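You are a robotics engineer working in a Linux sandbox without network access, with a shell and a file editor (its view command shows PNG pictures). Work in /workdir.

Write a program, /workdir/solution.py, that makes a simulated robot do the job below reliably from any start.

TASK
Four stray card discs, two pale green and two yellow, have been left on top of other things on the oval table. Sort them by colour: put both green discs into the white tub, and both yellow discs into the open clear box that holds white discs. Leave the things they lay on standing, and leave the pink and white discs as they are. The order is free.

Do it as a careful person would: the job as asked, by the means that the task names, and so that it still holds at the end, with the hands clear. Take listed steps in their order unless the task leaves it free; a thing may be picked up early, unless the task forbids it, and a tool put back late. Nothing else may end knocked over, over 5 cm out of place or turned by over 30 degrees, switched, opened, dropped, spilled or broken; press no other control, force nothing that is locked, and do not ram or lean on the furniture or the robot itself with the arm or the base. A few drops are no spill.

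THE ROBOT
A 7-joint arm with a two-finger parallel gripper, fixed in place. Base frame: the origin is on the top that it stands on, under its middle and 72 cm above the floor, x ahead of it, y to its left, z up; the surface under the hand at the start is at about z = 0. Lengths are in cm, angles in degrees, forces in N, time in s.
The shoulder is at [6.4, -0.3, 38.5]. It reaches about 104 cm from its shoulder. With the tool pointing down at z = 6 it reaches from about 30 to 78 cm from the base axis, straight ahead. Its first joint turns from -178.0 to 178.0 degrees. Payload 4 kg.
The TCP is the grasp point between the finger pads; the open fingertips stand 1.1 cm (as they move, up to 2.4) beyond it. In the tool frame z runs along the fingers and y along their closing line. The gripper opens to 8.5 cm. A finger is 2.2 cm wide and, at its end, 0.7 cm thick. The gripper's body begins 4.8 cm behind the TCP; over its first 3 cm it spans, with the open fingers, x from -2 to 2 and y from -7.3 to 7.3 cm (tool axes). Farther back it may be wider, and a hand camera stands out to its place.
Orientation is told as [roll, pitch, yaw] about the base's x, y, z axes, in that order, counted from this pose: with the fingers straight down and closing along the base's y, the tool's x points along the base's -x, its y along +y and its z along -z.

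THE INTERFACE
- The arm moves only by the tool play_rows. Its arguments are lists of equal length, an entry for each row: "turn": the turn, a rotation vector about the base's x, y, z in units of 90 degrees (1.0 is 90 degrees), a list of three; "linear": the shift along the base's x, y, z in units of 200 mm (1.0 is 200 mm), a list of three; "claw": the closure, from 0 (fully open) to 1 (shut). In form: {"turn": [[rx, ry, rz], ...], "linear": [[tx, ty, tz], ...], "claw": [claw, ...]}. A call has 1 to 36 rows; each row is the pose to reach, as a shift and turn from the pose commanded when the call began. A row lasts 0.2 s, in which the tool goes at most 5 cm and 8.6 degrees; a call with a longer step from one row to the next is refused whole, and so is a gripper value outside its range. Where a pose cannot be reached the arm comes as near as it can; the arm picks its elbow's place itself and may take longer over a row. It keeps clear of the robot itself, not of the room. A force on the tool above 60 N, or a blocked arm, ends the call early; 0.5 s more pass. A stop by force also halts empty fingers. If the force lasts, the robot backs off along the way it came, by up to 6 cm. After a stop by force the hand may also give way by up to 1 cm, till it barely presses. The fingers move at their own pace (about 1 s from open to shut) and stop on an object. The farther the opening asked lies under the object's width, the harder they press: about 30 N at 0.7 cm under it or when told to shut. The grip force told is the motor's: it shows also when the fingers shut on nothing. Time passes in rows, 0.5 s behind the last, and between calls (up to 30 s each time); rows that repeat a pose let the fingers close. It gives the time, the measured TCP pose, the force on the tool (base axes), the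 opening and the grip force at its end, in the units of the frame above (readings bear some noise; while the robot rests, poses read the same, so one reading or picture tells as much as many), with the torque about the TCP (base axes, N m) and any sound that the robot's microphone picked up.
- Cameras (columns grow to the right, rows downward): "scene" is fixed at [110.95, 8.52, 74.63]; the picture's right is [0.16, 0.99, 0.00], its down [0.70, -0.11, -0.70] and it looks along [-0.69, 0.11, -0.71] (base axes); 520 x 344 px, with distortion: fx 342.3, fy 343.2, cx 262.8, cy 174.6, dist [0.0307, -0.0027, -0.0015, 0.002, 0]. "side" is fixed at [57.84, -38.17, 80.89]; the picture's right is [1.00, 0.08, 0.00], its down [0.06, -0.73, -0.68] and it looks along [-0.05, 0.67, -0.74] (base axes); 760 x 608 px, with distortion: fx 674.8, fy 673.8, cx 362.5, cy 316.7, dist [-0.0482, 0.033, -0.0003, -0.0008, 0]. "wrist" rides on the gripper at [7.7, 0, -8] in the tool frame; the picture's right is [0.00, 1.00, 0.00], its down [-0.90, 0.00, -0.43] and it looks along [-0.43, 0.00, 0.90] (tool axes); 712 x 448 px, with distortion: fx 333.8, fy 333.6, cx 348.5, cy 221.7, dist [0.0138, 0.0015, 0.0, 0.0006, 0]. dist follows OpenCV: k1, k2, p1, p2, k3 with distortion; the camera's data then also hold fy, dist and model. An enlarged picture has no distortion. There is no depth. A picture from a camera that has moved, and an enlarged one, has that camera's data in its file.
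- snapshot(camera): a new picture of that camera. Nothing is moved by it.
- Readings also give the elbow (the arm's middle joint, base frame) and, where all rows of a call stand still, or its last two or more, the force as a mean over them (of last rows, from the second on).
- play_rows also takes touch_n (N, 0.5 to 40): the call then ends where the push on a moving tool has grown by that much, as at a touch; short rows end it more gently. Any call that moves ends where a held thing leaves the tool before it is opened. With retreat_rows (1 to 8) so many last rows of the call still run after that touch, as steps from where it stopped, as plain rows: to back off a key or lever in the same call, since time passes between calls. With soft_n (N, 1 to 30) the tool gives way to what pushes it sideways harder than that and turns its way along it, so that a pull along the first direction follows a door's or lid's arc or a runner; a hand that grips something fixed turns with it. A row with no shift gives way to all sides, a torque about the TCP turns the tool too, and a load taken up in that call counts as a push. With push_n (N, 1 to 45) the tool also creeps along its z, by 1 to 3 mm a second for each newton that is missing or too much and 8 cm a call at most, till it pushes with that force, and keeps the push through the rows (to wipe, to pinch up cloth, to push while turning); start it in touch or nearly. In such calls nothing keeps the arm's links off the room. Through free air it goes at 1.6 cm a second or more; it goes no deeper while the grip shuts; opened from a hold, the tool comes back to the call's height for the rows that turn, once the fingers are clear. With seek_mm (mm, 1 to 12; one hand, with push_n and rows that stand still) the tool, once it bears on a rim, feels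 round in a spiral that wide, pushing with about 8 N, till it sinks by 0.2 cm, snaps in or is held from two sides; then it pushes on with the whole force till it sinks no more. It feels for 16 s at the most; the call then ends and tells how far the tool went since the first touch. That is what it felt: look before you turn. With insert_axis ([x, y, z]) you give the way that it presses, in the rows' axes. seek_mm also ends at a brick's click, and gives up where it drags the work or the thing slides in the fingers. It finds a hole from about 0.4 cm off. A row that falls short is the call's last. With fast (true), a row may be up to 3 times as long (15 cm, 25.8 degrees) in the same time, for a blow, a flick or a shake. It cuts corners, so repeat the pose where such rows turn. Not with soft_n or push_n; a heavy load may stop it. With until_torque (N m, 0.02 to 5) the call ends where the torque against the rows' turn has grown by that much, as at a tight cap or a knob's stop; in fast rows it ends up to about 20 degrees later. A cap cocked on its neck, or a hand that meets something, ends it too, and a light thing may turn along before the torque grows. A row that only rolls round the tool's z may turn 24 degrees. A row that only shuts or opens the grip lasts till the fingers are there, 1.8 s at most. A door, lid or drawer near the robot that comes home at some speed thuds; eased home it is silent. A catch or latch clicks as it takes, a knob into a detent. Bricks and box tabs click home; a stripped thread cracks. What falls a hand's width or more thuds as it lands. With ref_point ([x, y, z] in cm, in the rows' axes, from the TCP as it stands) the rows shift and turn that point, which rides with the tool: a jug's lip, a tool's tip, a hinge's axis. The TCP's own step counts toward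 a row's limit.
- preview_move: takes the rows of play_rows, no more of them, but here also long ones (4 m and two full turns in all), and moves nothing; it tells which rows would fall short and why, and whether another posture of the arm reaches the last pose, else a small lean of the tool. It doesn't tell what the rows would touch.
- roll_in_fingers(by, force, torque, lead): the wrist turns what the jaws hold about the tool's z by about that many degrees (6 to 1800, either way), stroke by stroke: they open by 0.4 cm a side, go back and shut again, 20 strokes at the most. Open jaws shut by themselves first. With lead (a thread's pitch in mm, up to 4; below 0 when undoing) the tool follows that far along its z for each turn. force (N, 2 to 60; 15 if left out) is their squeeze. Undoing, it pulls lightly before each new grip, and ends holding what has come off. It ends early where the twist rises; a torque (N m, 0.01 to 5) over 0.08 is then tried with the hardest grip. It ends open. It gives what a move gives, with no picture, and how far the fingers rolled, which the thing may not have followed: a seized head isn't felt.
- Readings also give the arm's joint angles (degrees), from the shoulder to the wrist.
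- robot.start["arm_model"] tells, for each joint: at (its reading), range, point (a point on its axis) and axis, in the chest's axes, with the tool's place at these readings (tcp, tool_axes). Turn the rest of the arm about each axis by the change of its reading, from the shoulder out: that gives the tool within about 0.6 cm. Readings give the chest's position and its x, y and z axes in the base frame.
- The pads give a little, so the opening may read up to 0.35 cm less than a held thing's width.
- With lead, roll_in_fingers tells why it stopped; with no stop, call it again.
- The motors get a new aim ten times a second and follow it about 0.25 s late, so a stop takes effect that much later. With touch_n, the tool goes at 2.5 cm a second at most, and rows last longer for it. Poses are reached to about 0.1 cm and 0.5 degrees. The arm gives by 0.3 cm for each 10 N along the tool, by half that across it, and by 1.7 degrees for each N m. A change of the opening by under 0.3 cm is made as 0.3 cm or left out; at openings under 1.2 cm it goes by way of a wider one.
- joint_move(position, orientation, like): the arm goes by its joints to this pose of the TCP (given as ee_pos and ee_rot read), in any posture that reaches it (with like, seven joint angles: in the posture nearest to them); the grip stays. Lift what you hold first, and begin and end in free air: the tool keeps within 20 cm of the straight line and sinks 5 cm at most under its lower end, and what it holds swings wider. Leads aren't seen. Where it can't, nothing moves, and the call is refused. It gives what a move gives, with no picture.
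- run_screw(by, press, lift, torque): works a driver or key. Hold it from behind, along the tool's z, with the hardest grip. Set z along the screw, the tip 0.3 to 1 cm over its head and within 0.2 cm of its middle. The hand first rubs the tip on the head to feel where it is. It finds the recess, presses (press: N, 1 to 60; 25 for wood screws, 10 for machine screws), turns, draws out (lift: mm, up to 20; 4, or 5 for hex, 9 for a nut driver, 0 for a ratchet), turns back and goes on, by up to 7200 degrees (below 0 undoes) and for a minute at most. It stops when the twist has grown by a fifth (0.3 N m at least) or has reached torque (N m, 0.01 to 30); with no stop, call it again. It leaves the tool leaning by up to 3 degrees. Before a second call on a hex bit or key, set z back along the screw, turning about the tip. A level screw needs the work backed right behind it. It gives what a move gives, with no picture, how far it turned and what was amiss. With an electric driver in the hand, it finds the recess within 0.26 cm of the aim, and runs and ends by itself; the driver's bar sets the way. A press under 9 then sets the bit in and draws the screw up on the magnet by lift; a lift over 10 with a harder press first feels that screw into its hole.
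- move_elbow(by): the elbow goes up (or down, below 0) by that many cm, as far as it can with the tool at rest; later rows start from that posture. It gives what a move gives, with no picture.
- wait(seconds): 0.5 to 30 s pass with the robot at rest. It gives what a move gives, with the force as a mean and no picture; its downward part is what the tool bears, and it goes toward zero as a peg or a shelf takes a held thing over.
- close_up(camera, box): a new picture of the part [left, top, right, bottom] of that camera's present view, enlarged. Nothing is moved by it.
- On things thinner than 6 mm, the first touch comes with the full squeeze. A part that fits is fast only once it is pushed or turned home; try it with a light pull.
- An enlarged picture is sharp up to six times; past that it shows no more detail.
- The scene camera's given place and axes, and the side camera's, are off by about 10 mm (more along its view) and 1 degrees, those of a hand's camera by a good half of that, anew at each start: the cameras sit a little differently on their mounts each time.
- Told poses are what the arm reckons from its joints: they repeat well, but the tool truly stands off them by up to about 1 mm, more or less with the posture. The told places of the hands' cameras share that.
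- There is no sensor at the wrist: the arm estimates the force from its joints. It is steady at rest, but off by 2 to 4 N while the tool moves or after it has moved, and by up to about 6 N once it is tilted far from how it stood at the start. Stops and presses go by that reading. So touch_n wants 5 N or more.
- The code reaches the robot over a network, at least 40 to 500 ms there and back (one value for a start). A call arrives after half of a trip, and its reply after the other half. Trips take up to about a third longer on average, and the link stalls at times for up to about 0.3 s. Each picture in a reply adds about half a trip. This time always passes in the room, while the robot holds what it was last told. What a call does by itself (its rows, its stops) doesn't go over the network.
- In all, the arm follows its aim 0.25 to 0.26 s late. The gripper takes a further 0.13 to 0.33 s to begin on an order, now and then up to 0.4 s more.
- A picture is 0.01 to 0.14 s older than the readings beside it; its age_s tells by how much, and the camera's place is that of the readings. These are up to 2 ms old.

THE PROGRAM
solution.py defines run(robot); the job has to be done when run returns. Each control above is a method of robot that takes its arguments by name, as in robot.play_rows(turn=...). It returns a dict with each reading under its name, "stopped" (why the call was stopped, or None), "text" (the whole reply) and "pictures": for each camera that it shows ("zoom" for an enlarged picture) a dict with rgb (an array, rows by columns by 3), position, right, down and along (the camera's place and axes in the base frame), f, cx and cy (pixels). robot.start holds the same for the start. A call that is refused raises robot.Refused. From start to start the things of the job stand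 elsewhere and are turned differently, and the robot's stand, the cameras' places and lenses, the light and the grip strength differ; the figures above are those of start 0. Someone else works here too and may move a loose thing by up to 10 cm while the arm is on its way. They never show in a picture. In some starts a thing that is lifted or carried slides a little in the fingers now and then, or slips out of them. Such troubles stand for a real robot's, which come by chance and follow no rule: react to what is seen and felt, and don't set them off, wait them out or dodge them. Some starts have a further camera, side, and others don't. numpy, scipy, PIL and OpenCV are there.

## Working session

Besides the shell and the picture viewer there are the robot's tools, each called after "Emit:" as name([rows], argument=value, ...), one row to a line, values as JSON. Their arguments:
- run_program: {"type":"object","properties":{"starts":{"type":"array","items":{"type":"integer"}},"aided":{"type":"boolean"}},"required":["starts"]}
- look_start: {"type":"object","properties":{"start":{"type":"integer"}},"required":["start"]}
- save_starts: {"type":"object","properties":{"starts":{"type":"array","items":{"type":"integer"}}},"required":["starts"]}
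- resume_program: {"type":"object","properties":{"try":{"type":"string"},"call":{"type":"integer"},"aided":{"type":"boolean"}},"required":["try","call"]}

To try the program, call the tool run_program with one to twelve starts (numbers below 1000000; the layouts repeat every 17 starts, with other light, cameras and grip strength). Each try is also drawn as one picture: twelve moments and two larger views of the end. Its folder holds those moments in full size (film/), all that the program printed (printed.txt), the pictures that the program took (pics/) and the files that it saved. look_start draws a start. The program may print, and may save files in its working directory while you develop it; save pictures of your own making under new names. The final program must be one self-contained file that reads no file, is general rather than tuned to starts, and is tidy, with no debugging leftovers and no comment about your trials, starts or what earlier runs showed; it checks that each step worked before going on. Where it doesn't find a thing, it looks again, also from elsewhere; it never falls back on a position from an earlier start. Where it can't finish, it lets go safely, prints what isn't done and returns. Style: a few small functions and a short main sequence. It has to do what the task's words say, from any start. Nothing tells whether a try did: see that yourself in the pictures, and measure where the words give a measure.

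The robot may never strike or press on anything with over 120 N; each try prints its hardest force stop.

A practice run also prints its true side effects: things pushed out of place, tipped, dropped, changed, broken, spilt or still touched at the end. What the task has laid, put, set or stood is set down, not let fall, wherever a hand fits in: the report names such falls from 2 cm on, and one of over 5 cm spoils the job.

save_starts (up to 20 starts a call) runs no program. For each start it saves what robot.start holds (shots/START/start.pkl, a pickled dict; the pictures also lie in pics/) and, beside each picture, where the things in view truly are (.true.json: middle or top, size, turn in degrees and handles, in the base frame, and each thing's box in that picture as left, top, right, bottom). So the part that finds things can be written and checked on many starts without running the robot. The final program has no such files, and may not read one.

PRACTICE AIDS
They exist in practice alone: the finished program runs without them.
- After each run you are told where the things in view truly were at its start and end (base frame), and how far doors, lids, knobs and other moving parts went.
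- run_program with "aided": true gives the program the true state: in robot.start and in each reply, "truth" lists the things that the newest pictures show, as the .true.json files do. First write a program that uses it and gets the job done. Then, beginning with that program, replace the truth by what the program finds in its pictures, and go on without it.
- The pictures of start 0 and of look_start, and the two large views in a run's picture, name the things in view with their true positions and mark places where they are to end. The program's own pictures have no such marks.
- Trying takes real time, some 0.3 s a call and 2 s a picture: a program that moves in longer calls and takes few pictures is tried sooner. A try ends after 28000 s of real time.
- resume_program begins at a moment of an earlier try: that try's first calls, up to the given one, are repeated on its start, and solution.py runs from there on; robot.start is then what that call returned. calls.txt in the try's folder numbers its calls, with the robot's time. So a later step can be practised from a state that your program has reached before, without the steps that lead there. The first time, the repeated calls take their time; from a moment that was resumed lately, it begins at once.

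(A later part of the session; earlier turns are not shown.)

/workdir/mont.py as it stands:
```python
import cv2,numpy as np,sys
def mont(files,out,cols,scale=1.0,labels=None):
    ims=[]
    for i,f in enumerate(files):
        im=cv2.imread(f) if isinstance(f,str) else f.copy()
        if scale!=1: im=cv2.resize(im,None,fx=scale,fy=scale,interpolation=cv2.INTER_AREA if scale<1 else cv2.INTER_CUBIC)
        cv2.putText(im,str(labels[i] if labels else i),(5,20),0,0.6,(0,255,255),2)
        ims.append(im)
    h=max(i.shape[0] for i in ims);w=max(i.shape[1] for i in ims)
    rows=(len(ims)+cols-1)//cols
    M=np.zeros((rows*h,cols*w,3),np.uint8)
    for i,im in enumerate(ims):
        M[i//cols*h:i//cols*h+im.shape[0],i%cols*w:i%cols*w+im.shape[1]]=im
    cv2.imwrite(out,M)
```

View /workdir/m1.png

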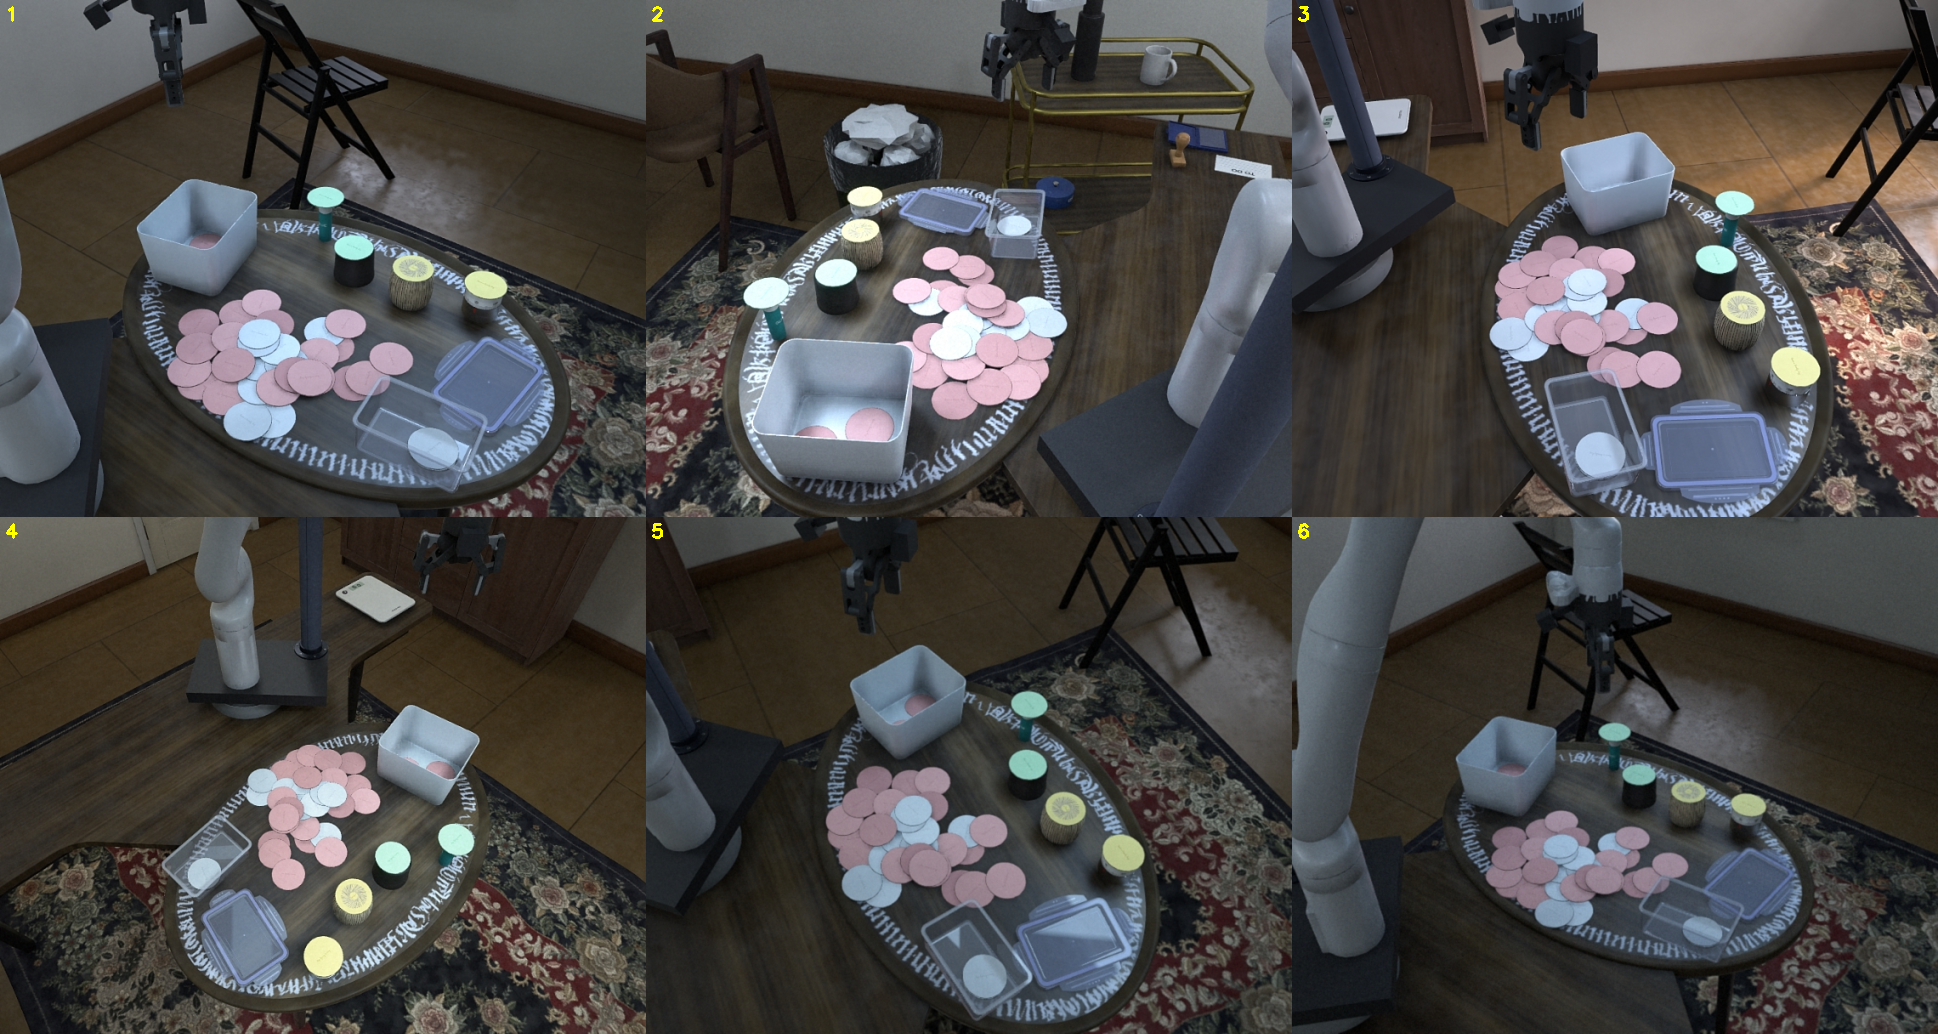

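View /workdir/m2.png

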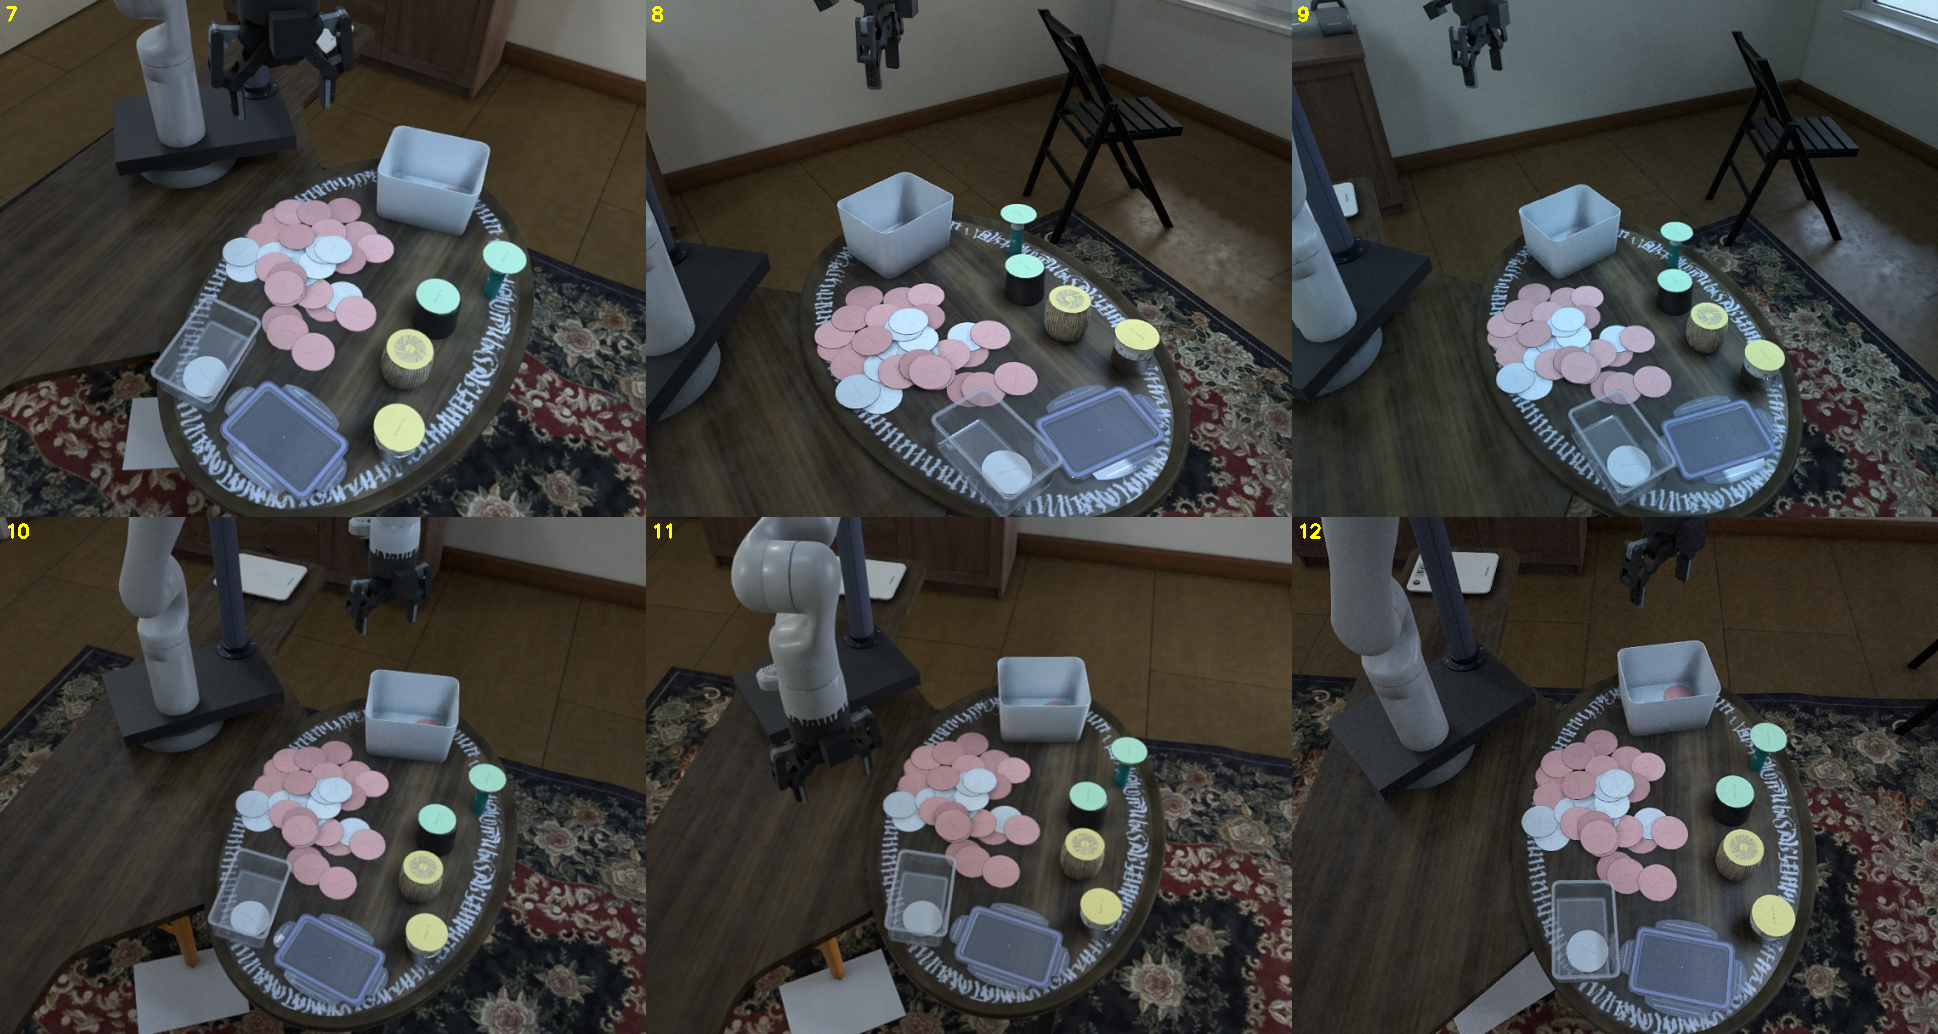

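View /workdir/m4.png

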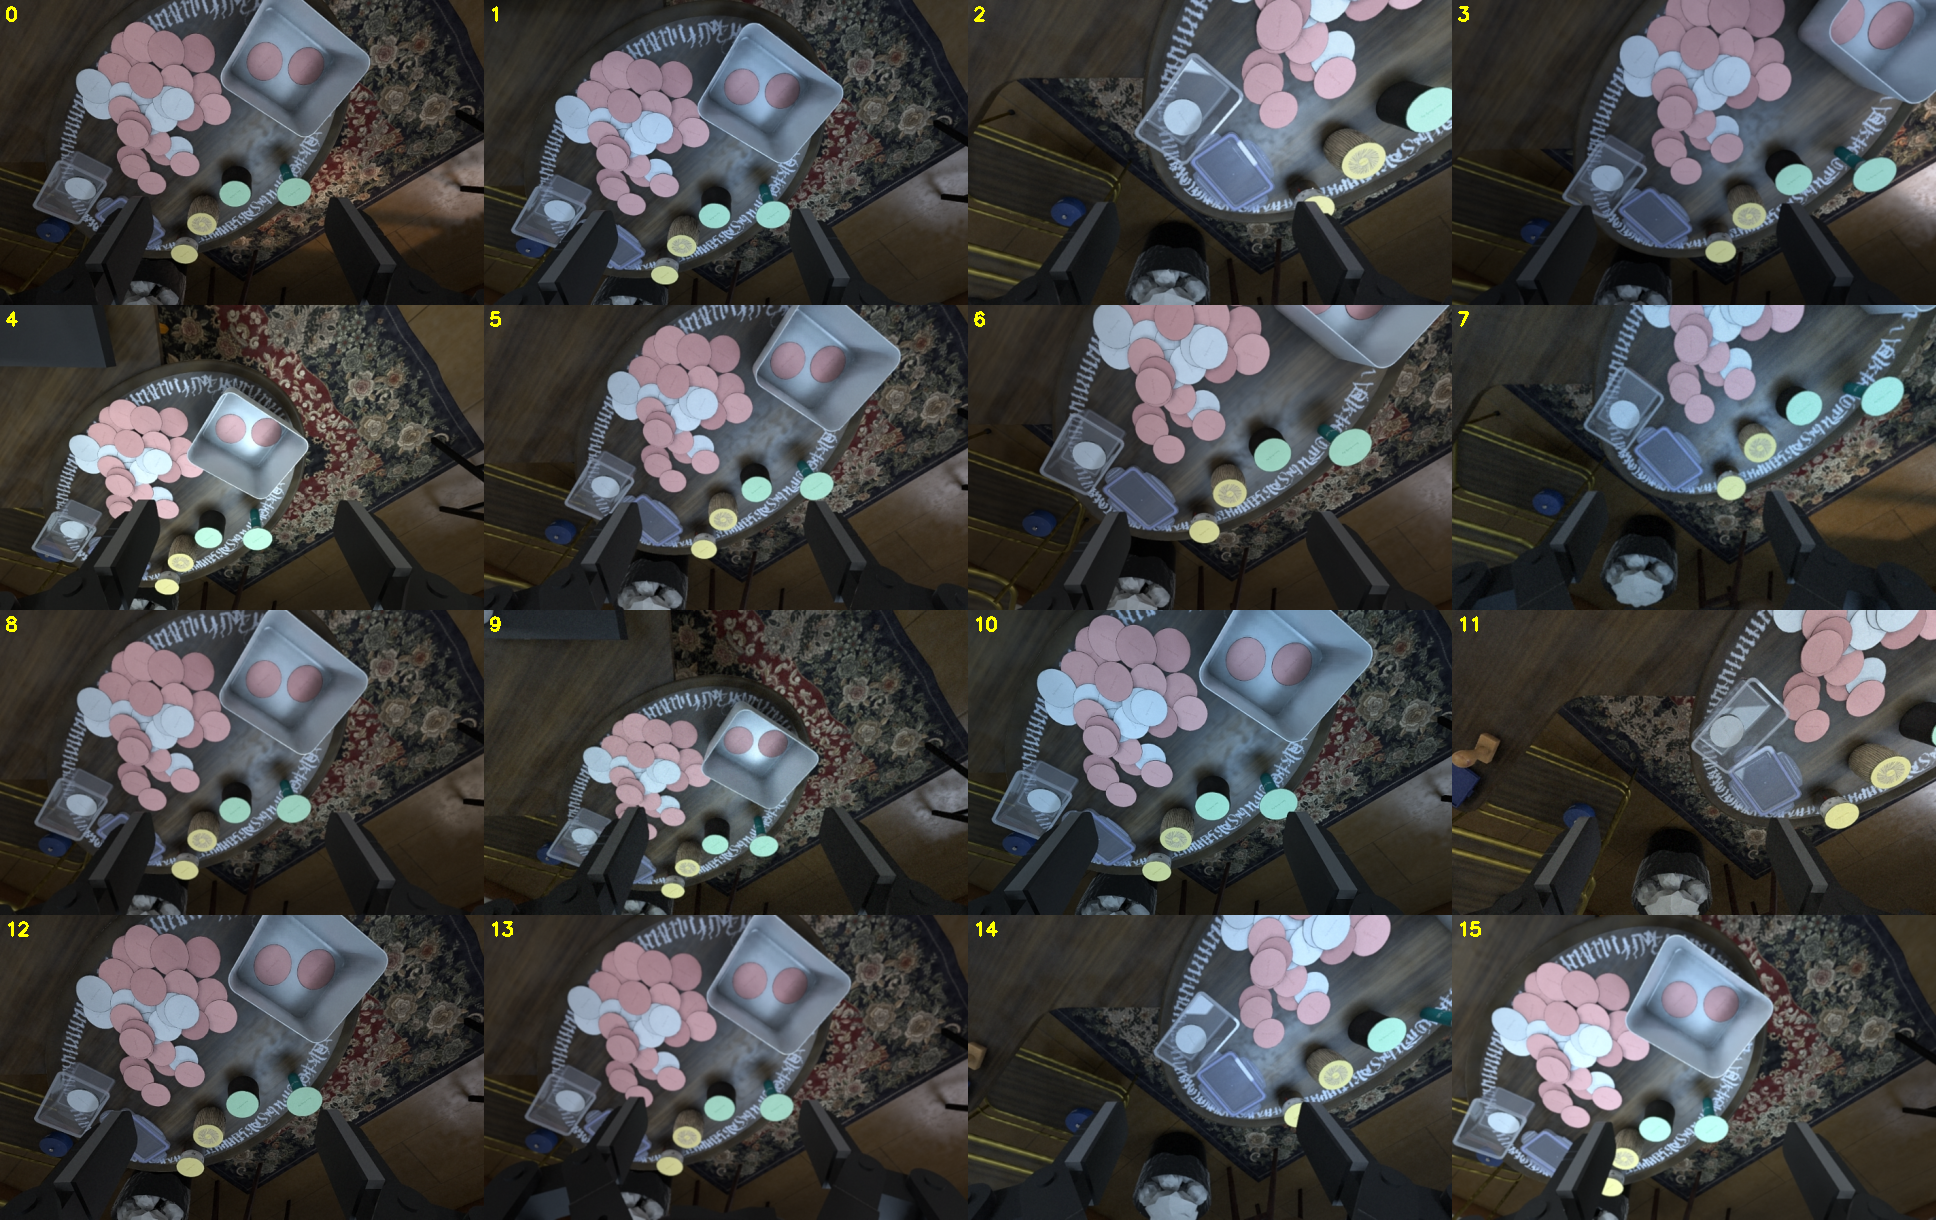

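View /workdir/m5.png

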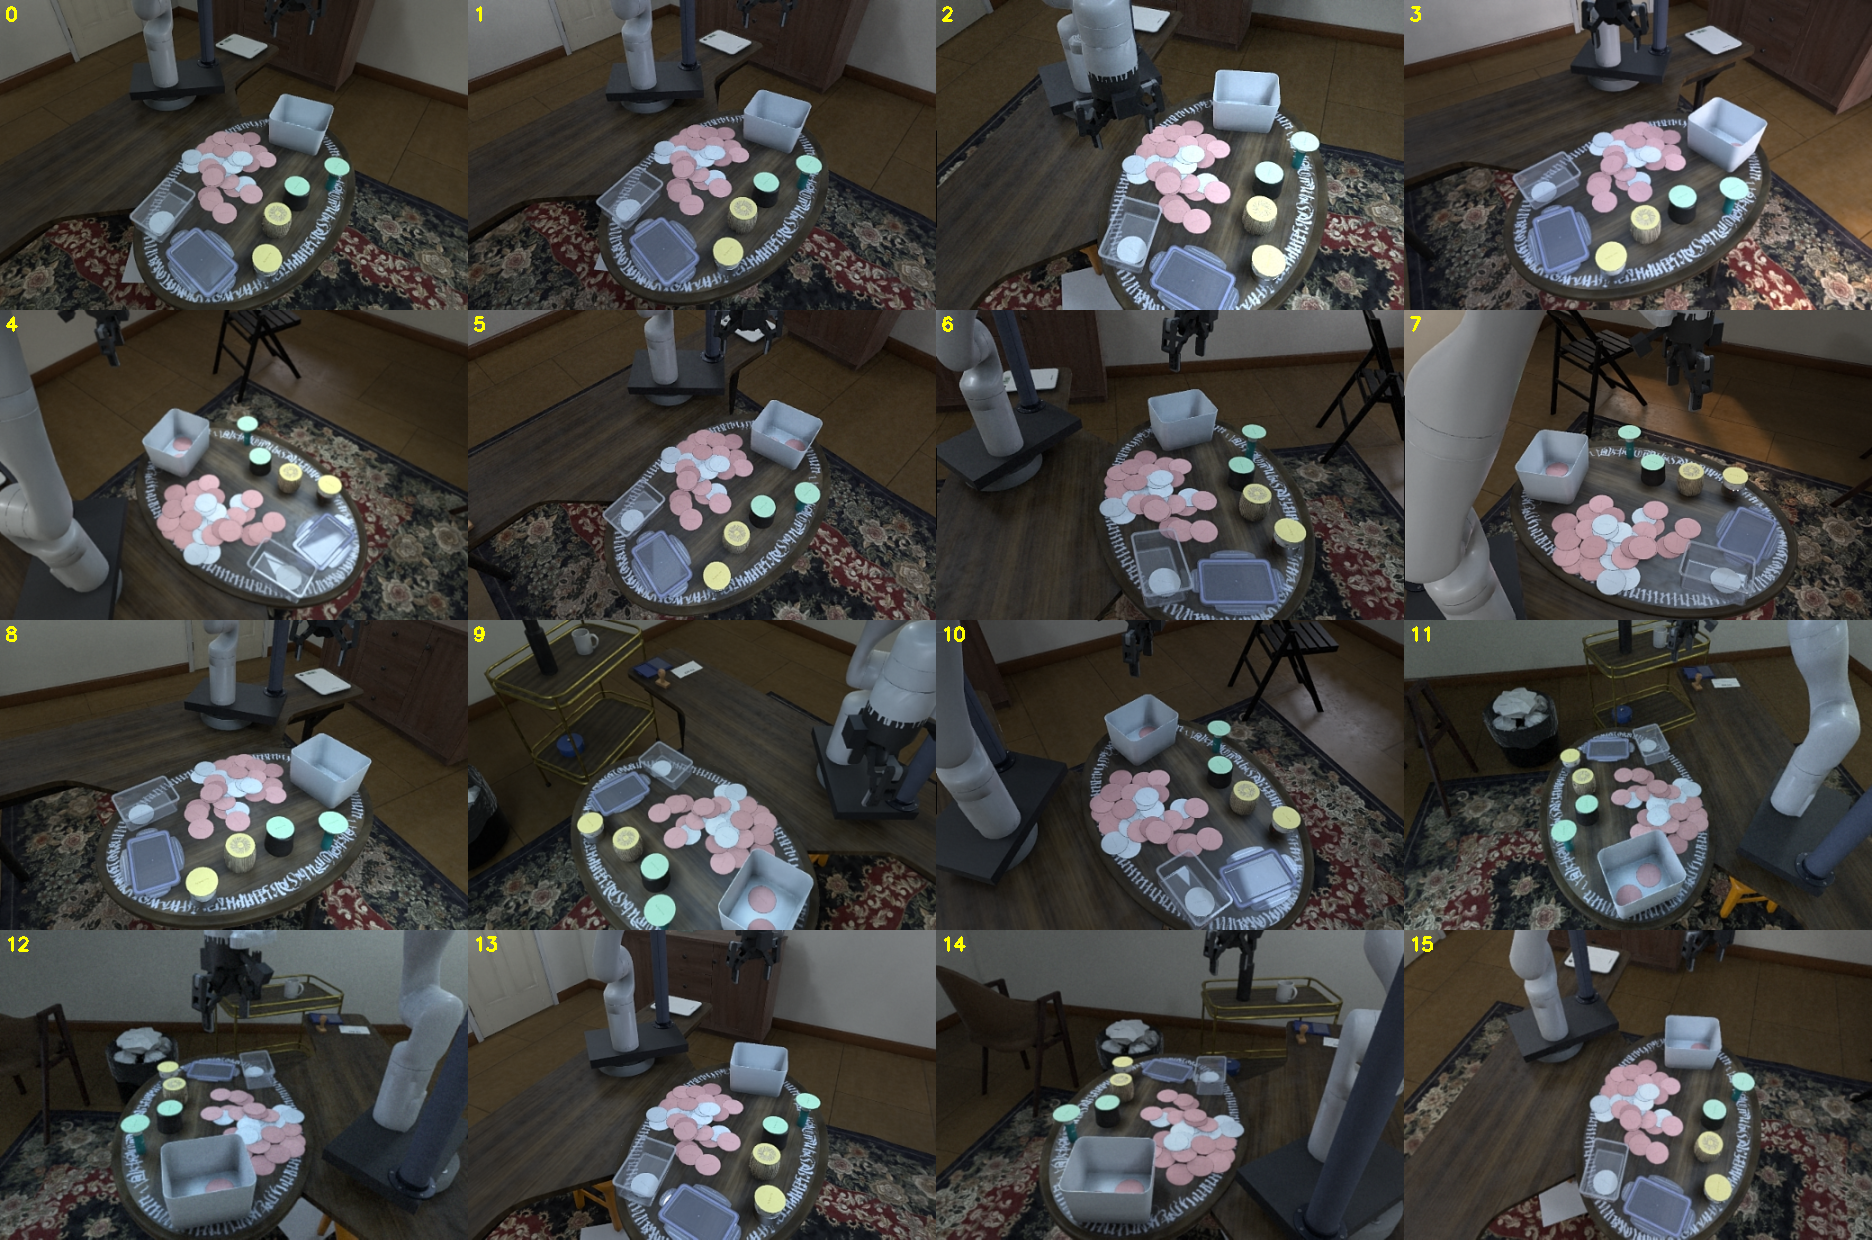

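```bash
cd /workdir; python3 -c "
import json,pickle
for i in range(17):
    s=pickle.load(open(f'shots/{i}/start.pkl','rb'))
    print(i,s['ee_pos'],s['ee_rot'],s['joint angles'],s['chest position'], s['pictures']['wrist']['position']-s['ee_pos'],s['pictures']['wrist']['f'])
    seen=[]
    L=[]
    for c in ['scene','wrist','side']:
        for t in json.load(open(f'shots/{i}/pics/000_{c}.true.json'))['things']:
            if 'size' not in t:
                if t not in seen: L.append(str(t))
                seen.append(t); continue
            k=(t['name'],t['centre'])
            if k in seen: continue
            seen.append(k)
            if t['name']=='card disc' and t['centre'][2]<2.5: continue
            L.append(f\"{t['name'][:6]} {t['centre']} {t['yaw']}\")
    print('   ',' | '.join(L))
"
```

```text
0 [36.55, 35.97, 40.26] [0.0, 0.0, 0.0] [55.2, 22.8, 8.8, 78.4, -3.5, 79.1, 133.6] [-0.01, -0.01, 38.47] [-7.61 -0.05  8.07] 333.8
    card d [79.2, 22.7, 6.3] -45.0 | purple [60.3, -1.3, 3.4] -39.0 | card d [68.2, 28.0, 7.1] -45.0 | card d [59.7, 35.7, 6.7] -45.0 | storag [33.3, 44.6, 5.8] -32.0 | card d [56.9, 47.8, 9.8] -45.0 | glue s [56.9, 47.8, 8.3] -45.0
1 [26.29, 35.88, 39.07] [0.0, 0.0, 0.0] [56.8, 15.5, -4.7, 91.3, 1.3, 73.2, 118.4] [-0.01, -0.01, 38.47] [-7.65  0.02  8.04] 333.8
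    card d [72.1, 22.6, 6.3] -45.0 | purple [53.2, -1.3, 3.4] -39.0 | card d [61.2, 27.9, 7.1] -45.0 | card d [52.7, 35.7, 6.7] -45.0 | storag [26.3, 44.6, 5.8] -32.0 | card d [49.9, 47.7, 9.8] -45.0 | glue s [49.9, 47.7, 8.3] -45.0
2 [54.29, -2.05, 33.11] [0.0, 0.1, -0.1] [-35.5, 39.8, -59.4, 83.5, 34.5, 76.3, 153.7] [-0.01, 0.0, 38.48] [-7.67  0.04  8.05] 333.8
    card d [75.7, 19.1, 6.3] -45.0 | purple [56.7, -4.8, 3.4] -39.0 | card d [64.7, 24.4, 7.1] -45.0 | card d [56.2, 32.2, 6.7] -45.0 | storag [29.8, 41.1, 5.8] -32.0 | card d [53.4, 44.2, 9.8] -45.0 | {'name': 'purple lid three-dot clip', 'centre': [63.7, -1.7, 0.6], 'handles': [[63.0, -2.2, 0.5]], 'moves': 'turns', 'axis': [0.6, -0.8, 0.0], 'pivot': [64.5, -1.1, 0.8], 'now': 12.0, 'shut_open': [90.0, 0.0], 'box': [237, 279, 256, 304]} | {'name': 'purple lid two-dot clip', 'centre': [67.1, 9.1, 0.9], 'handles': [[66.7, 9.7, 1.1]], 'moves': 'turns', 'axis': [-0.8, -0.6, 0.0], 'pivot': [67.7, 8.3, 0.8], 'now': -5.0, 'shut_open': [90.0, 0.0], 'box': [275, 272, 323, 300]} | {'name': 'purple lid three-dot clip', 'centre': [63.7, -1.7, 0.6], 'handles': [[63.0, -2.2, 0.5]], 'moves': 'turns', 'axis': [0.6, -0.8, 0.0], 'pivot': [64.5, -1.1, 0.8], 'now': 12.0, 'shut_open': [90.0, 0.0], 'box': [334, 195, 373, 224]} | {'name': 'purple lid two-dot clip', 'centre': [67.1, 9.1, 0.9], 'handles': [[66.7, 9.7, 1.1]], 'moves': 'turns', 'axis': [-0.8, -0.6, 0.0], 'pivot': [67.7, 8.3, 0.8], 'now': -5.0, 'shut_open': [90.0, 0.0], 'box': [403, 204, 451, 262]} | {'name': 'purple lid three-dot clip', 'centre': [63.7, -1.7, 0.6], 'handles': [[63.0, -2.2, 0.5]], 'moves': 'turns', 'axis': [0.6, -0.8, 0.0], 'pivot': [64.5, -1.1, 0.8], 'now': 12.0, 'shut_open': [90.0, 0.0], 'box': [388, 250, 405, 269]} | {'name': 'purple lid two-dot clip',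 'centre': [67.1, 9.1, 0.9], 'handles': [[66.7, 9.7, 1.1]], 'moves': 'turns', 'axis': [-0.8, -0.6, 0.0], 'pivot': [67.7, 8.3, 0.8], 'now': -5.0, 'shut_open': [90.0, 0.0], 'box': [308, 255, 364, 275]}
3 [43.32, 15.54, 36.92] [0.0, -0.1, 0.0] [-8.5, 20.1, -42.2, 94.6, 14.2, 70.6, 143.3] [-0.0, 0.0, 38.48] [-7.69  0.05  8.06] 333.8
    card d [79.2, 22.7, 6.3] -45.0 | purple [60.3, -1.3, 3.4] -39.0 | card d [68.2, 28.0, 7.1] -45.0 | card d [59.7, 35.7, 6.7] -45.0 | storag [33.3, 44.6, 5.8] -32.0 | card d [56.9, 47.8, 9.8] -45.0
4 [16.0, 43.12, 42.1] [0.0, -0.1, 0.1] [73.2, 18.6, -5.0, 81.3, 1.7, 80.2, 101.8] [0.0, -0.0, 38.47] [-7.67 -0.05  8.04] 333.8
    card d [72.1, 22.7, 6.3] -45.0 | purple [53.2, -1.3, 3.4] -39.0 | card d [61.2, 28.0, 7.1] -45.0 | card d [52.7, 35.7, 6.7] -45.0 | storag [26.2, 44.6, 5.8] -32.0 | card d [49.8, 47.7, 9.8] -45.0
5 [34.11, 24.43, 42.32] [0.0, 0.0, 0.0] [27.4, 9.7, -16.1, 93.0, 2.8, 77.6, 136.1] [-0.0, -0.02, 38.48] [-7.73 -0.03  8.05] 333.8
    card d [75.7, 19.1, 6.3] -45.0 | purple [56.7, -4.9, 3.4] -39.0 | card d [64.7, 24.4, 7.1] -45.0 | card d [56.2, 32.2, 6.7] -45.0 | storag [29.8, 41.1, 5.8] -32.0 | card d [53.4, 44.2, 9.8] -45.0
6 [48.88, 23.66, 38.68] [-0.1, 0.0, 0.0] [25.4, 26.0, -5.4, 76.5, 2.5, 77.7, 149.2] [-0.02, -0.01, 38.49] [-7.69 -0.03  8.04] 333.8
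    card d [79.2, 22.7, 6.3] -45.0 | purple [60.3, -1.3, 3.4] -39.0 | card d [68.2, 28.0, 7.1] -45.0 | card d [59.7, 35.7, 6.7] -45.0 | storag [33.3, 44.6, 5.8] -32.0 | card d [56.9, 47.8, 9.8] -45.0 | flask  [60.1, 36.1, 3.3] -45.0
7 [48.64, 12.65, 43.61] [0.0, -0.1, 0.0] [-17.3, 27.1, -55.2, 77.4, 22.0, 86.5, 143.9] [0.02, -0.01, 38.48] [-7.67  0.04  8.04] 333.8
    card d [72.1, 22.6, 6.3] -45.0 | purple [53.2, -1.3, 3.4] -39.0 | card d [61.2, 27.9, 7.1] -45.0 | card d [52.7, 35.7, 6.7] -45.0 | storag [26.3, 44.6, 5.8] -32.0 | card d [49.9, 47.7, 9.8] -45.0
8 [32.2, 32.84, 39.96] [0.1, 0.0, 0.1] [49.1, 16.1, -2.9, 88.7, 0.8, 75.2, 128.0] [-0.02, -0.0, 38.5] [-7.73 -0.04  8.06] 333.8
    card d [75.7, 19.1, 6.3] -45.0 | purple [56.7, -4.9, 3.4] -39.0 | card d [64.7, 24.4, 7.1] -45.0 | card d [56.2, 32.2, 6.7] -45.0 | storag [29.8, 41.1, 5.8] -32.0 | card d [53.4, 44.2, 9.8] -45.0 | glue s [53.4, 44.2, 8.3] -45.0
9 [20.67, 38.02, 42.88] [0.0, 0.0, 0.0] [66.3, 13.6, -3.1, 86.6, 0.8, 79.8, 110.5] [-0.01, -0.0, 38.49] [-7.72 -0.01  8.02] 333.8
    card d [79.2, 22.6, 6.3] -45.0 | purple [60.3, -1.3, 3.4] -39.0 | card d [68.2, 27.9, 7.1] -45.0 | card d [59.8, 35.7, 6.7] -45.0 | storag [33.3, 44.6, 5.8] -32.0 | card d [56.9, 47.7, 9.8] -45.0
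10 [31.41, 33.57, 37.24] [0.0, 0.0, 0.1] [49.4, 17.4, -4.4, 92.2, 1.4, 70.5, 126.1] [0.01, -0.0, 38.48] [-7.71 -0.03  8.03] 333.8
    card d [72.1, 22.7, 6.3] -45.0 | purple [53.2, -1.3, 3.4] -39.0 | card d [61.2, 28.0, 7.1] -45.0 | card d [52.7, 35.7, 6.7] -45.0 | storag [26.2, 44.6, 5.8] -32.0 | card d [49.8, 47.7, 9.8] -45.0
11 [52.49, -14.1, 37.1] [0.0, -0.1, 0.1] [12.9, 30.9, 50.1, 81.0, -23.7, 78.9, -142.4] [-0.0, 0.01, 38.5] [-7.74  0.    8.  ] 333.8
    card d [75.7, 19.1, 6.3] -45.0 | purple [56.7, -4.8, 3.4] -39.0 | card d [64.7, 24.4, 7.1] -45.0 | card d [56.2, 32.2, 6.7] -45.0 | storag [29.8, 41.1, 5.8] -32.0 | card d [53.4, 44.2, 9.8] -45.0 | {'name': 'purple lid three-dot clip', 'centre': [63.7, -1.7, 0.6], 'handles': [[63.0, -2.2, 0.5]], 'moves': 'turns', 'axis': [0.6, -0.8, 0.0], 'pivot': [64.5, -1.1, 0.8], 'now': 12.0, 'shut_open': [90.0, 0.0], 'box': [250, 136, 256, 147]} | {'name': 'purple lid four-dot clip', 'centre': [74.9, -1.3, 0.7], 'handles': [[75.4, -1.9, 0.7]], 'moves': 'turns', 'axis': [0.8, 0.6, 0.0], 'pivot': [74.3, -0.5, 0.8], 'now': 6.0, 'shut_open': [90.0, 0.0], 'box': [213, 128, 241, 132]} | {'name': 'purple lid three-dot clip', 'centre': [63.7, -1.7, 0.6], 'handles': [[63.0, -2.2, 0.5]], 'moves': 'turns', 'axis': [0.6, -0.8, 0.0], 'pivot': [64.5, -1.1, 0.8], 'now': 12.0, 'shut_open': [90.0, 0.0], 'box': [413, 199, 450, 227]} | {'name': 'purple lid four-dot clip', 'centre': [74.9, -1.3, 0.7], 'handles': [[75.4, -1.9, 0.7]], 'moves': 'turns', 'axis': [0.8, 0.6, 0.0], 'pivot': [74.3, -0.5, 0.8], 'now': 6.0, 'shut_open': [90.0, 0.0], 'box': [406, 250, 446, 296]} | {'name': 'purple lid three-dot clip', 'centre': [63.7, -1.7, 0.6], 'handles': [[63.0, -2.2, 0.5]], 'moves': 'turns', 'axis': [0.6, -0.8, 0.0], 'pivot': [64.5, -1.1, 0.8], 'now': 12.0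, 'shut_open': [90.0, 0.0], 'box': [357, 468, 379, 502]} | {'name': 'purple lid four-dot clip', 'centre': [74.9, -1.3, 0.7], 'handles': [[75.4, -1.9, 0.7]], 'moves': 'turns', 'axis': [0.8, 0.6, 0.0], 'pivot': [74.3, -0.5, 0.8], 'now': 6.0, 'shut_open': [90.0, 0.0], 'box': [378, 526, 451, 557]}
12 [30.9, 34.04, 39.37] [0.0, 0.0, 0.0] [51.7, 16.5, -2.6, 89.2, 0.8, 74.3, 125.6] [0.02, 0.0, 38.47] [-7.74 -0.04  8.04] 333.8
    card d [72.1, 22.6, 6.3] -45.0 | purple [53.2, -1.3, 3.4] -39.0 | card d [61.2, 27.9, 7.1] -45.0 | card d [52.7, 35.7, 6.7] -45.0 | storag [26.3, 44.6, 5.8] -32.0 | card d [49.9, 47.7, 9.8] -45.0 | glue s [49.9, 47.7, 8.3] -45.0
13 [32.39, 32.58, 39.96] [0.1, 0.0, 0.0] [48.6, 16.0, -3.0, 88.8, 0.8, 75.1, 128.4] [-0.01, -0.01, 38.47] [-7.72  0.03  8.03] 333.8
    card d [75.7, 19.1, 6.3] -45.0 | purple [56.7, -4.9, 3.4] -39.0 | card d [64.7, 24.4, 7.1] -45.0 | card d [56.2, 32.2, 6.7] -45.0 | storag [29.8, 41.1, 5.8] -32.0 | card d [53.4, 44.2, 9.8] -45.0 | glue s [53.4, 44.2, 8.3] -45.0
14 [46.01, 0.9, 41.15] [0.0, -0.1, 0.0] [-47.2, 44.6, -96.4, 89.1, 44.6, 95.0, 133.2] [-0.01, -0.01, 38.47] [-7.73 -0.02  8.03] 333.8
    card d [72.1, 22.7, 6.3] -45.0 | purple [53.2, -1.3, 3.4] -39.0 | card d [61.2, 28.0, 7.1] -45.0 | card d [52.7, 35.7, 6.7] -45.0 | storag [26.2, 44.6, 5.8] -32.0 | card d [49.8, 47.7, 9.8] -45.0 | {'name': 'purple lid three-dot clip', 'centre': [60.1, 1.9, 0.6], 'handles': [[59.5, 1.4, 0.5]], 'moves': 'turns', 'axis': [0.6, -0.8, 0.0], 'pivot': [60.9, 2.5, 0.8], 'now': 12.0, 'shut_open': [90.0, 0.0], 'box': [279, 155, 288, 166]} | {'name': 'purple lid three-dot clip', 'centre': [60.1, 1.9, 0.6], 'handles': [[59.5, 1.4, 0.5]], 'moves': 'turns', 'axis': [0.6, -0.8, 0.0], 'pivot': [60.9, 2.5, 0.8], 'now': 12.0, 'shut_open': [90.0, 0.0],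 'box': [342, 201, 374, 225]} | {'name': 'purple lid three-dot clip', 'centre': [60.1, 1.9, 0.6], 'handles': [[59.5, 1.4, 0.5]], 'moves': 'turns', 'axis': [0.6, -0.8, 0.0], 'pivot': [60.9, 2.5, 0.8], 'now': 12.0, 'shut_open': [90.0, 0.0], 'box': [237, 429, 277, 460]}
15 [29.64, 40.14, 38.21] [0.0, 0.0, 0.0] [55.8, 22.9, -5.2, 82.2, 2.1, 75.1, 118.8] [0.0, 0.01, 38.46] [-7.68 -0.07  8.07] 333.8
    card d [75.7, 19.1, 6.3] -45.0 | purple [56.7, -4.9, 3.4] -39.0 | card d [64.7, 24.4, 7.1] -45.0 | card d [56.2, 32.2, 6.7] -45.0 | storag [29.8, 41.1, 5.8] -32.0 | card d [53.4, 44.2, 9.8] -45.0 | glue s [53.4, 44.2, 4.5] -45.0
16 [44.95, 16.38, 35.32] [0.0, 0.0, 0.0] [-9.6, 25.2, -46.8, 93.2, 19.2, 70.1, 138.8] [0.01, -0.01, 38.47] [-7.64  0.03  8.03] 333.8
    card d [75.7, 19.1, 6.3] -45.0 | purple [56.7, -4.9, 3.4] -39.0 | card d [64.7, 24.4, 7.1] -45.0 | card d [56.2, 32.2, 6.7] -45.0 | storag [29.8, 41.1, 5.8] -32.0 | card d [53.4, 44.2, 9.8] -45.0
```

Emit:
look_start(start=2)

```text
time: 0.0
ee_pos: [54.29, -2.05, 33.11]
ee_rot: [0.0, 0.1, -0.1]
contact_force: [0.0, 0.0, 0.0]
ft_torque: [0.0, 0.0, 0.0]
finger_gap: 8.53
grip_force: 0.1
joint angles: [-35.5, 39.8, -59.4, 83.5, 34.5, 76.3, 153.7]
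elbow: [27.08, -16.09, 71.2]
chest position: [-0.01, 0.0, 38.48]
chest axes: [[1.0, 0.0004, 0.0], [-0.0004, 1.0, 0.0], [0.0, 0.0, 1.0]]
pictures: runs/002_start2/pics/000_scene.png, runs/002_start2/pics/000_wrist.png, runs/002_start2/pics/000_side.png
```

```bash
cd /workdir; cat > base.py <<'E'
import numpy as np, cv2, pickle
from scipy.spatial.transform import Rotation as Rot, Slerp
np.set_printoptions(precision=2,suppress=True,linewidth=160)
DOWN=np.diag([-1.,1.,-1.])
def rot_of(r): return Rot.from_euler('xyz',r['ee_rot'],degrees=True).as_matrix()@DOWN
def rpy(R): return Rot.from_matrix(R@DOWN).as_euler('xyz',degrees=True)
def axis(a,deg): return Rot.from_rotvec(np.radians(deg)*np.asarray(a,float)/np.linalg.norm(a)).as_matrix()
def tool(az,dip,roll=0):
    # tool z heads az, dips below the level by dip; roll 0: camera under/behind, closing line level
    return axis([0,0,1],az)@axis([0,1,0],dip-90)@DOWN@axis([0,0,1],roll)
class Arm:
    def __init__(s,robot):
        s.robot=robot; s.last=robot.start; s.p=np.array(s.last['ee_pos'],float); s.R=rot_of(s.last)
        s.gap=s.last['finger_gap']; s.n=0
    def rows(s,way,step,turn):
        out=[];p,R,g=s.p,s.R,s.gap
        for q,Q,h in way:
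            q=p if q is None else np.asarray(q,float); Q=R if Q is None else Q; h=g if h is None else h
            v=Rot.from_matrix(Q@R.T).as_rotvec()
            n=int(max(1,np.ceil(np.linalg.norm(q-p)/step),np.ceil(np.degrees(np.linalg.norm(v))/turn)))
            for i in range(1,n+1):
                out.append((p+(q-p)*i/n,Rot.from_rotvec(v*i/n).as_matrix()@R,g+(h-g)*i/n))
            p,R,g=q,Q,h
        return out
    def args(s,rows):
        return dict(turn=[(Rot.from_matrix(R@s.R.T).as_rotvec()/(np.pi/2)).tolist() for p,R,g in rows],
            linear=[((p-s.p)/20).tolist() for p,R,g in rows],claw=[float(np.clip(1-g/8.5,0,1)) for p,R,g in rows])
    def path(s,way,step=3.5,turn=7,hold=1,**kw):
        rows=s.rows(way,step,turn); rows+=[rows[-1]]*hold
        for i in range(0,len(rows),36):
            c=rows[i:i+36]
            r=s.last=s.robot.play_rows(**s.args(c),**kw)
            s.p,s.R,s.gap=c[-1]
            if r['stopped']:
                s.p=np.array(r['ee_pos'],float); s.R=rot_of(r); break
        s.say()
        return r
    def go(s,p=None,R=None,gap=None,**kw): return s.path([(p,R,gap)],**kw)
    def say(s):
        r=s.last
        print(f"t{r['time']:.1f} p",np.array(r['ee_pos']),'err',np.array(r['ee_pos'])-s.p,'%.1f'%np.degrees(Rot.from_matrix(rot_of(r)@s.R.T).magnitude()),'F',r['contact_force'],'gap',r['finger_gap'],r['grip_force'],'q',r['joint angles'],r['stopped'] or '')
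    def jm(s,p,R,like=None):
        kw={} if like is None else dict(like=list(like))
        r=s.last=s.robot.joint_move(position=list(map(float,p)),orientation=list(map(float,rpy(R))),**kw)
        s.p=np.array(p,float); s.R=R; s.say(); return r
    def zoom(s,cam,P,half,name=None):
        pic=s.robot.start['pictures'][cam] if cam!='wrist' else s.robot.snapshot(camera='wrist')['pictures']['wrist']
        u,v=project(pic,P); H,W=pic['rgb'].shape[:2]
        hw=half*pic['f']/np.linalg.norm(np.array(P)-pic['position']); hh=hw*H/W
        r=s.robot.close_up(camera=cam,box=[int(max(0,u-hw)),int(max(0,v-hh)),int(min(W,u+hw)),int(min(H,v+hh))])
        return r
def project(pic,P):
    d=np.asarray(P,float)-pic['position']; z=d@pic['along']; x=d@pic['right']/z; y=d@pic['down']/z
    if pic.get('dist') is not None:
        k1,k2,p1,p2,k3=pic['dist']; r2=x*x+y*y; f=1+k1*r2+k2*r2**2+k3*r2**3
        x,y=x*f+2*p1*x*y+p2*(r2+2*x*x),y*f+p1*(r2+2*y*y)+2*p2*x*y
    return np.stack([pic['cx']+pic['f']*x,pic['cy']+pic.get('fy',pic['f'])*y],-1)
E
cat > e1.py <<'E'
def run(robot):
    a=Arm(robot)
    D=[(49.9,47.7,9.8),(52.7,35.7,6.7),(61.2,27.9,7.1),(72.1,22.6,6.3)]
    for d in D:
        r=a.zoom('side',np.array(d)-[0,0,3],9)
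    print(r['text'], {k:v for k,v in r['pictures']['zoom'].items() if k!='rgb'},r['pictures']['zoom']['rgb'].shape)
    r=a.go([40,20,30],tool(25,60,0))
    print(r['text'],r['pictures'].keys())
    r=a.go([45,18,22],tool(25,20,90))
    r=a.go([48,19,12],tool(25,15,90),gap=3)
    a.zoom('side',a.p-a.R[:,2]*6,14)
    robot.snapshot(camera='side');robot.snapshot(camera='scene')
    for d in D[1:]:
        try: r=a.zoom('wrist',np.array(d)-[0,0,2],8)
        except Exception as e: print(e)
    r=a.go([48,19,25])
E
cat base.py e1.py > solution.py
```

```text
(no output)
```

Emit:
run_program(starts=[1], aided=true)

```text
start 1: the program ran to its end; ended at 10 s after 17 calls; force stops 0; side effects: none; picture: runs/003_start1/film.png
truly, at the start (base frame, cm): card disc middle [72.1, 22.6, 6.3], turned -45.0 degrees; purple-seal clip box middle [53.2, -1.3, 3.4], turned -39.0 degrees; card disc middle [61.2, 27.9, 7.1], turned -45.0 degrees; card disc middle [52.7, 35.7, 6.7], turned -45.0 degrees; storage tub middle [26.3, 44.6, 5.8], turned -32.0 degrees; card disc middle [49.9, 47.7, 9.8], turned -45.0 degrees; card disc middle [25.8, 41.4, 0.4], turned 134.0 degrees; card disc middle [24.4, 28.2, 0.1], turned -118.0 degrees; card disc middle [31.3, 29.4, 0.1], turned -43.0 degrees; card disc middle [35.4, 31.3, 0.2], turned -109.0 degrees; glue stick cap middle [49.9, 47.7, 8.3], turned -45.0 degrees; card disc middle [29.8, 23.8, 0.3], turned 13.0 degrees; card disc middle [26.6, 49.5, 0.4], turned 140.0 degrees; card disc middle [24.0, 22.5, 0.3], turned 55.0 degrees; card disc middle [34.2, 23.6, 0.6], turned -29.0 degrees; card disc middle [36.8, 25.5, 0.2], turned 115.0 degrees
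truly, at the end (base frame, cm): card disc middle [72.1, 22.6, 6.3], turned -45.0 degrees; purple-seal clip box middle [53.2, -1.3, 3.4], turned -39.0 degrees; card disc middle [61.2, 27.9, 7.1], turned -45.0 degrees; card disc middle [52.7, 35.7, 6.7], turned -45.0 degrees; storage tub middle [26.3, 44.6, 5.8], turned -32.0 degrees; card disc middle [49.9, 47.7, 9.8], turned -45.0 degrees; card disc middle [37.0, 19.8, 0.5], turned 33.0 degrees; card disc middle [40.8, 13.0, 0.7], turned -178.0 degrees; card disc middle [42.9, 17.7, 0.3], turned 47.0 degrees; card disc middle [39.0, 13.9, 0.7], turned 123.0 degrees; card disc middle [41.4, 13.1, 0.6], turned -75.0 degrees; card disc middle [37.8, 16.6, 0.3], turned -49.0 degrees; card disc middle [45.0, 22.4, 0.2], turned -82.0 degrees; card disc middle [45.7, 19.1, 0.1], turned -180.0 degrees; card disc middle [34.2, 23.6, 0.6], turned -29.0 degrees; card disc middle [33.9, 22.0, 0.5], turned 176.0 degrees
6.25 times; it has an f, cx and cy of its own {'position': array([ 31.96, -45.74,  73.18]), 'right': array([ 0.99, -0.17,  0.  ]), 'down': array([-0.11, -0.64, -0.76]), 'along': array([ 0.13,  0.75, -0.65]), 'f': 4392.4, 'cx': -823.9, 'cy': 87.0, 'age_s': 0.065} (607, 760, 3)
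t2.9 p [39.93 20.   30.05] err [-0.07  0.    0.05] 0.3 F [-0.1, 0.0, -1.1] gap 8.5 0.0 q [36.7, 4.3, 3.2, 134.4, 19.7, 12.1, 152.9] 
time: 2.9
ee_pos: [39.93, 20.0, 30.05]
ee_rot: [0.2, -30.2, 24.7]
contact_force: [-0.1, 0.0, -1.1]
ft_torque: [-0.03, -0.15, -0.15]
finger_gap: 8.5
grip_force: 0.0
joint angles: [36.7, 4.3, 3.2, 134.4, 19.7, 12.1, 152.9]
elbow: [8.91, 1.49, 80.4]
joints allow a turn about the tool's z of: [330.0, -80.0]
chest position: [-0.01, -0.01, 38.47]
chest axes: [[1.0, 0.0, 0.0], [0.0, 1.0, 0.0], [0.0, 0.0, 1.0]] dict_keys([])
t4.9 p [41.46 19.4  27.65] err [-3.54  1.4   5.65] 68.1 F [0.0, -0.4, -1.8] gap 8.5 0.1 q [-15.0, 15.9, -43.4, 145.2, -9.4, -18.2, 168.1] 
t5.9 p [41.7  19.47 27.23] err [-6.3   0.47 15.23] 69.9 F [0.4, -0.3, -1.3] gap 6.71 0.2 q [-17.2, 18.3, -47.0, 145.1, -16.1, -19.9, 175.2] 
t9.6 p [41.75 19.42 40.17] err [-6.25  0.42 15.17] 69.9 F [0.9, -1.0, -0.9] gap 3.04 0.2 q [-93.7, 13.5, -123.1, 129.4, 17.3, 17.3, 140.8]
```

```bash
cd /workdir; ls runs/003_start1 runs/003_start1/pics runs/003_start1/film; cat runs/003_start1/calls.txt | cut -c1-200; python3 -c "
from mont import *
import glob
mont(sorted(glob.glob('runs/003_start1/pics/*zoom*.png'))[:4],'m1.png',2,1)"
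```

```text
runs/003_start1:
calls.txt
film
film.png
pics
printed.txt
solution.py

runs/003_start1/film:
00_0s.png
01_0s.png
02_6s.png
03_6s.png
04_6s.png
05_6s.png
06_6s.png
07_6s.png
08_6s.png
09_6s.png
10_10s.png
11_10s.png

runs/003_start1/pics:
000_scene.json
000_scene.png
000_side.json
000_side.png
000_wrist.json
000_wrist.png
001_zoom.json
001_zoom.png
002_zoom.json
002_zoom.png
003_zoom.json
003_zoom.png
004_zoom.json
004_zoom.png
009_zoom.json
009_zoom.png
010_side.json
010_side.png
011_scene.json
011_scene.png
012_wrist.json
012_wrist.png
013_zoom.json
013_zoom.png
014_wrist.json
014_wrist.png
015_zoom.json
015_zoom.png
016_wrist.json
016_wrist.png
017_zoom.json
017_zoom.png
1 0.1 s close_up
2 0.3 s close_up
3 0.4 s close_up
4 0.6 s close_up
5 2.9 s play_rows
6 4.9 s play_rows
7 5.9 s play_rows
8 6.0 s close_up
9 6.1 s snapshot
10 6.3 s snapshot
11 6.5 s snapshot
12 6.6 s close_up
13 6.8 s snapshot
14 6.9 s close_up
15 7.1 s snapshot
16 7.2 s close_up
17 9.6 s play_rows
```

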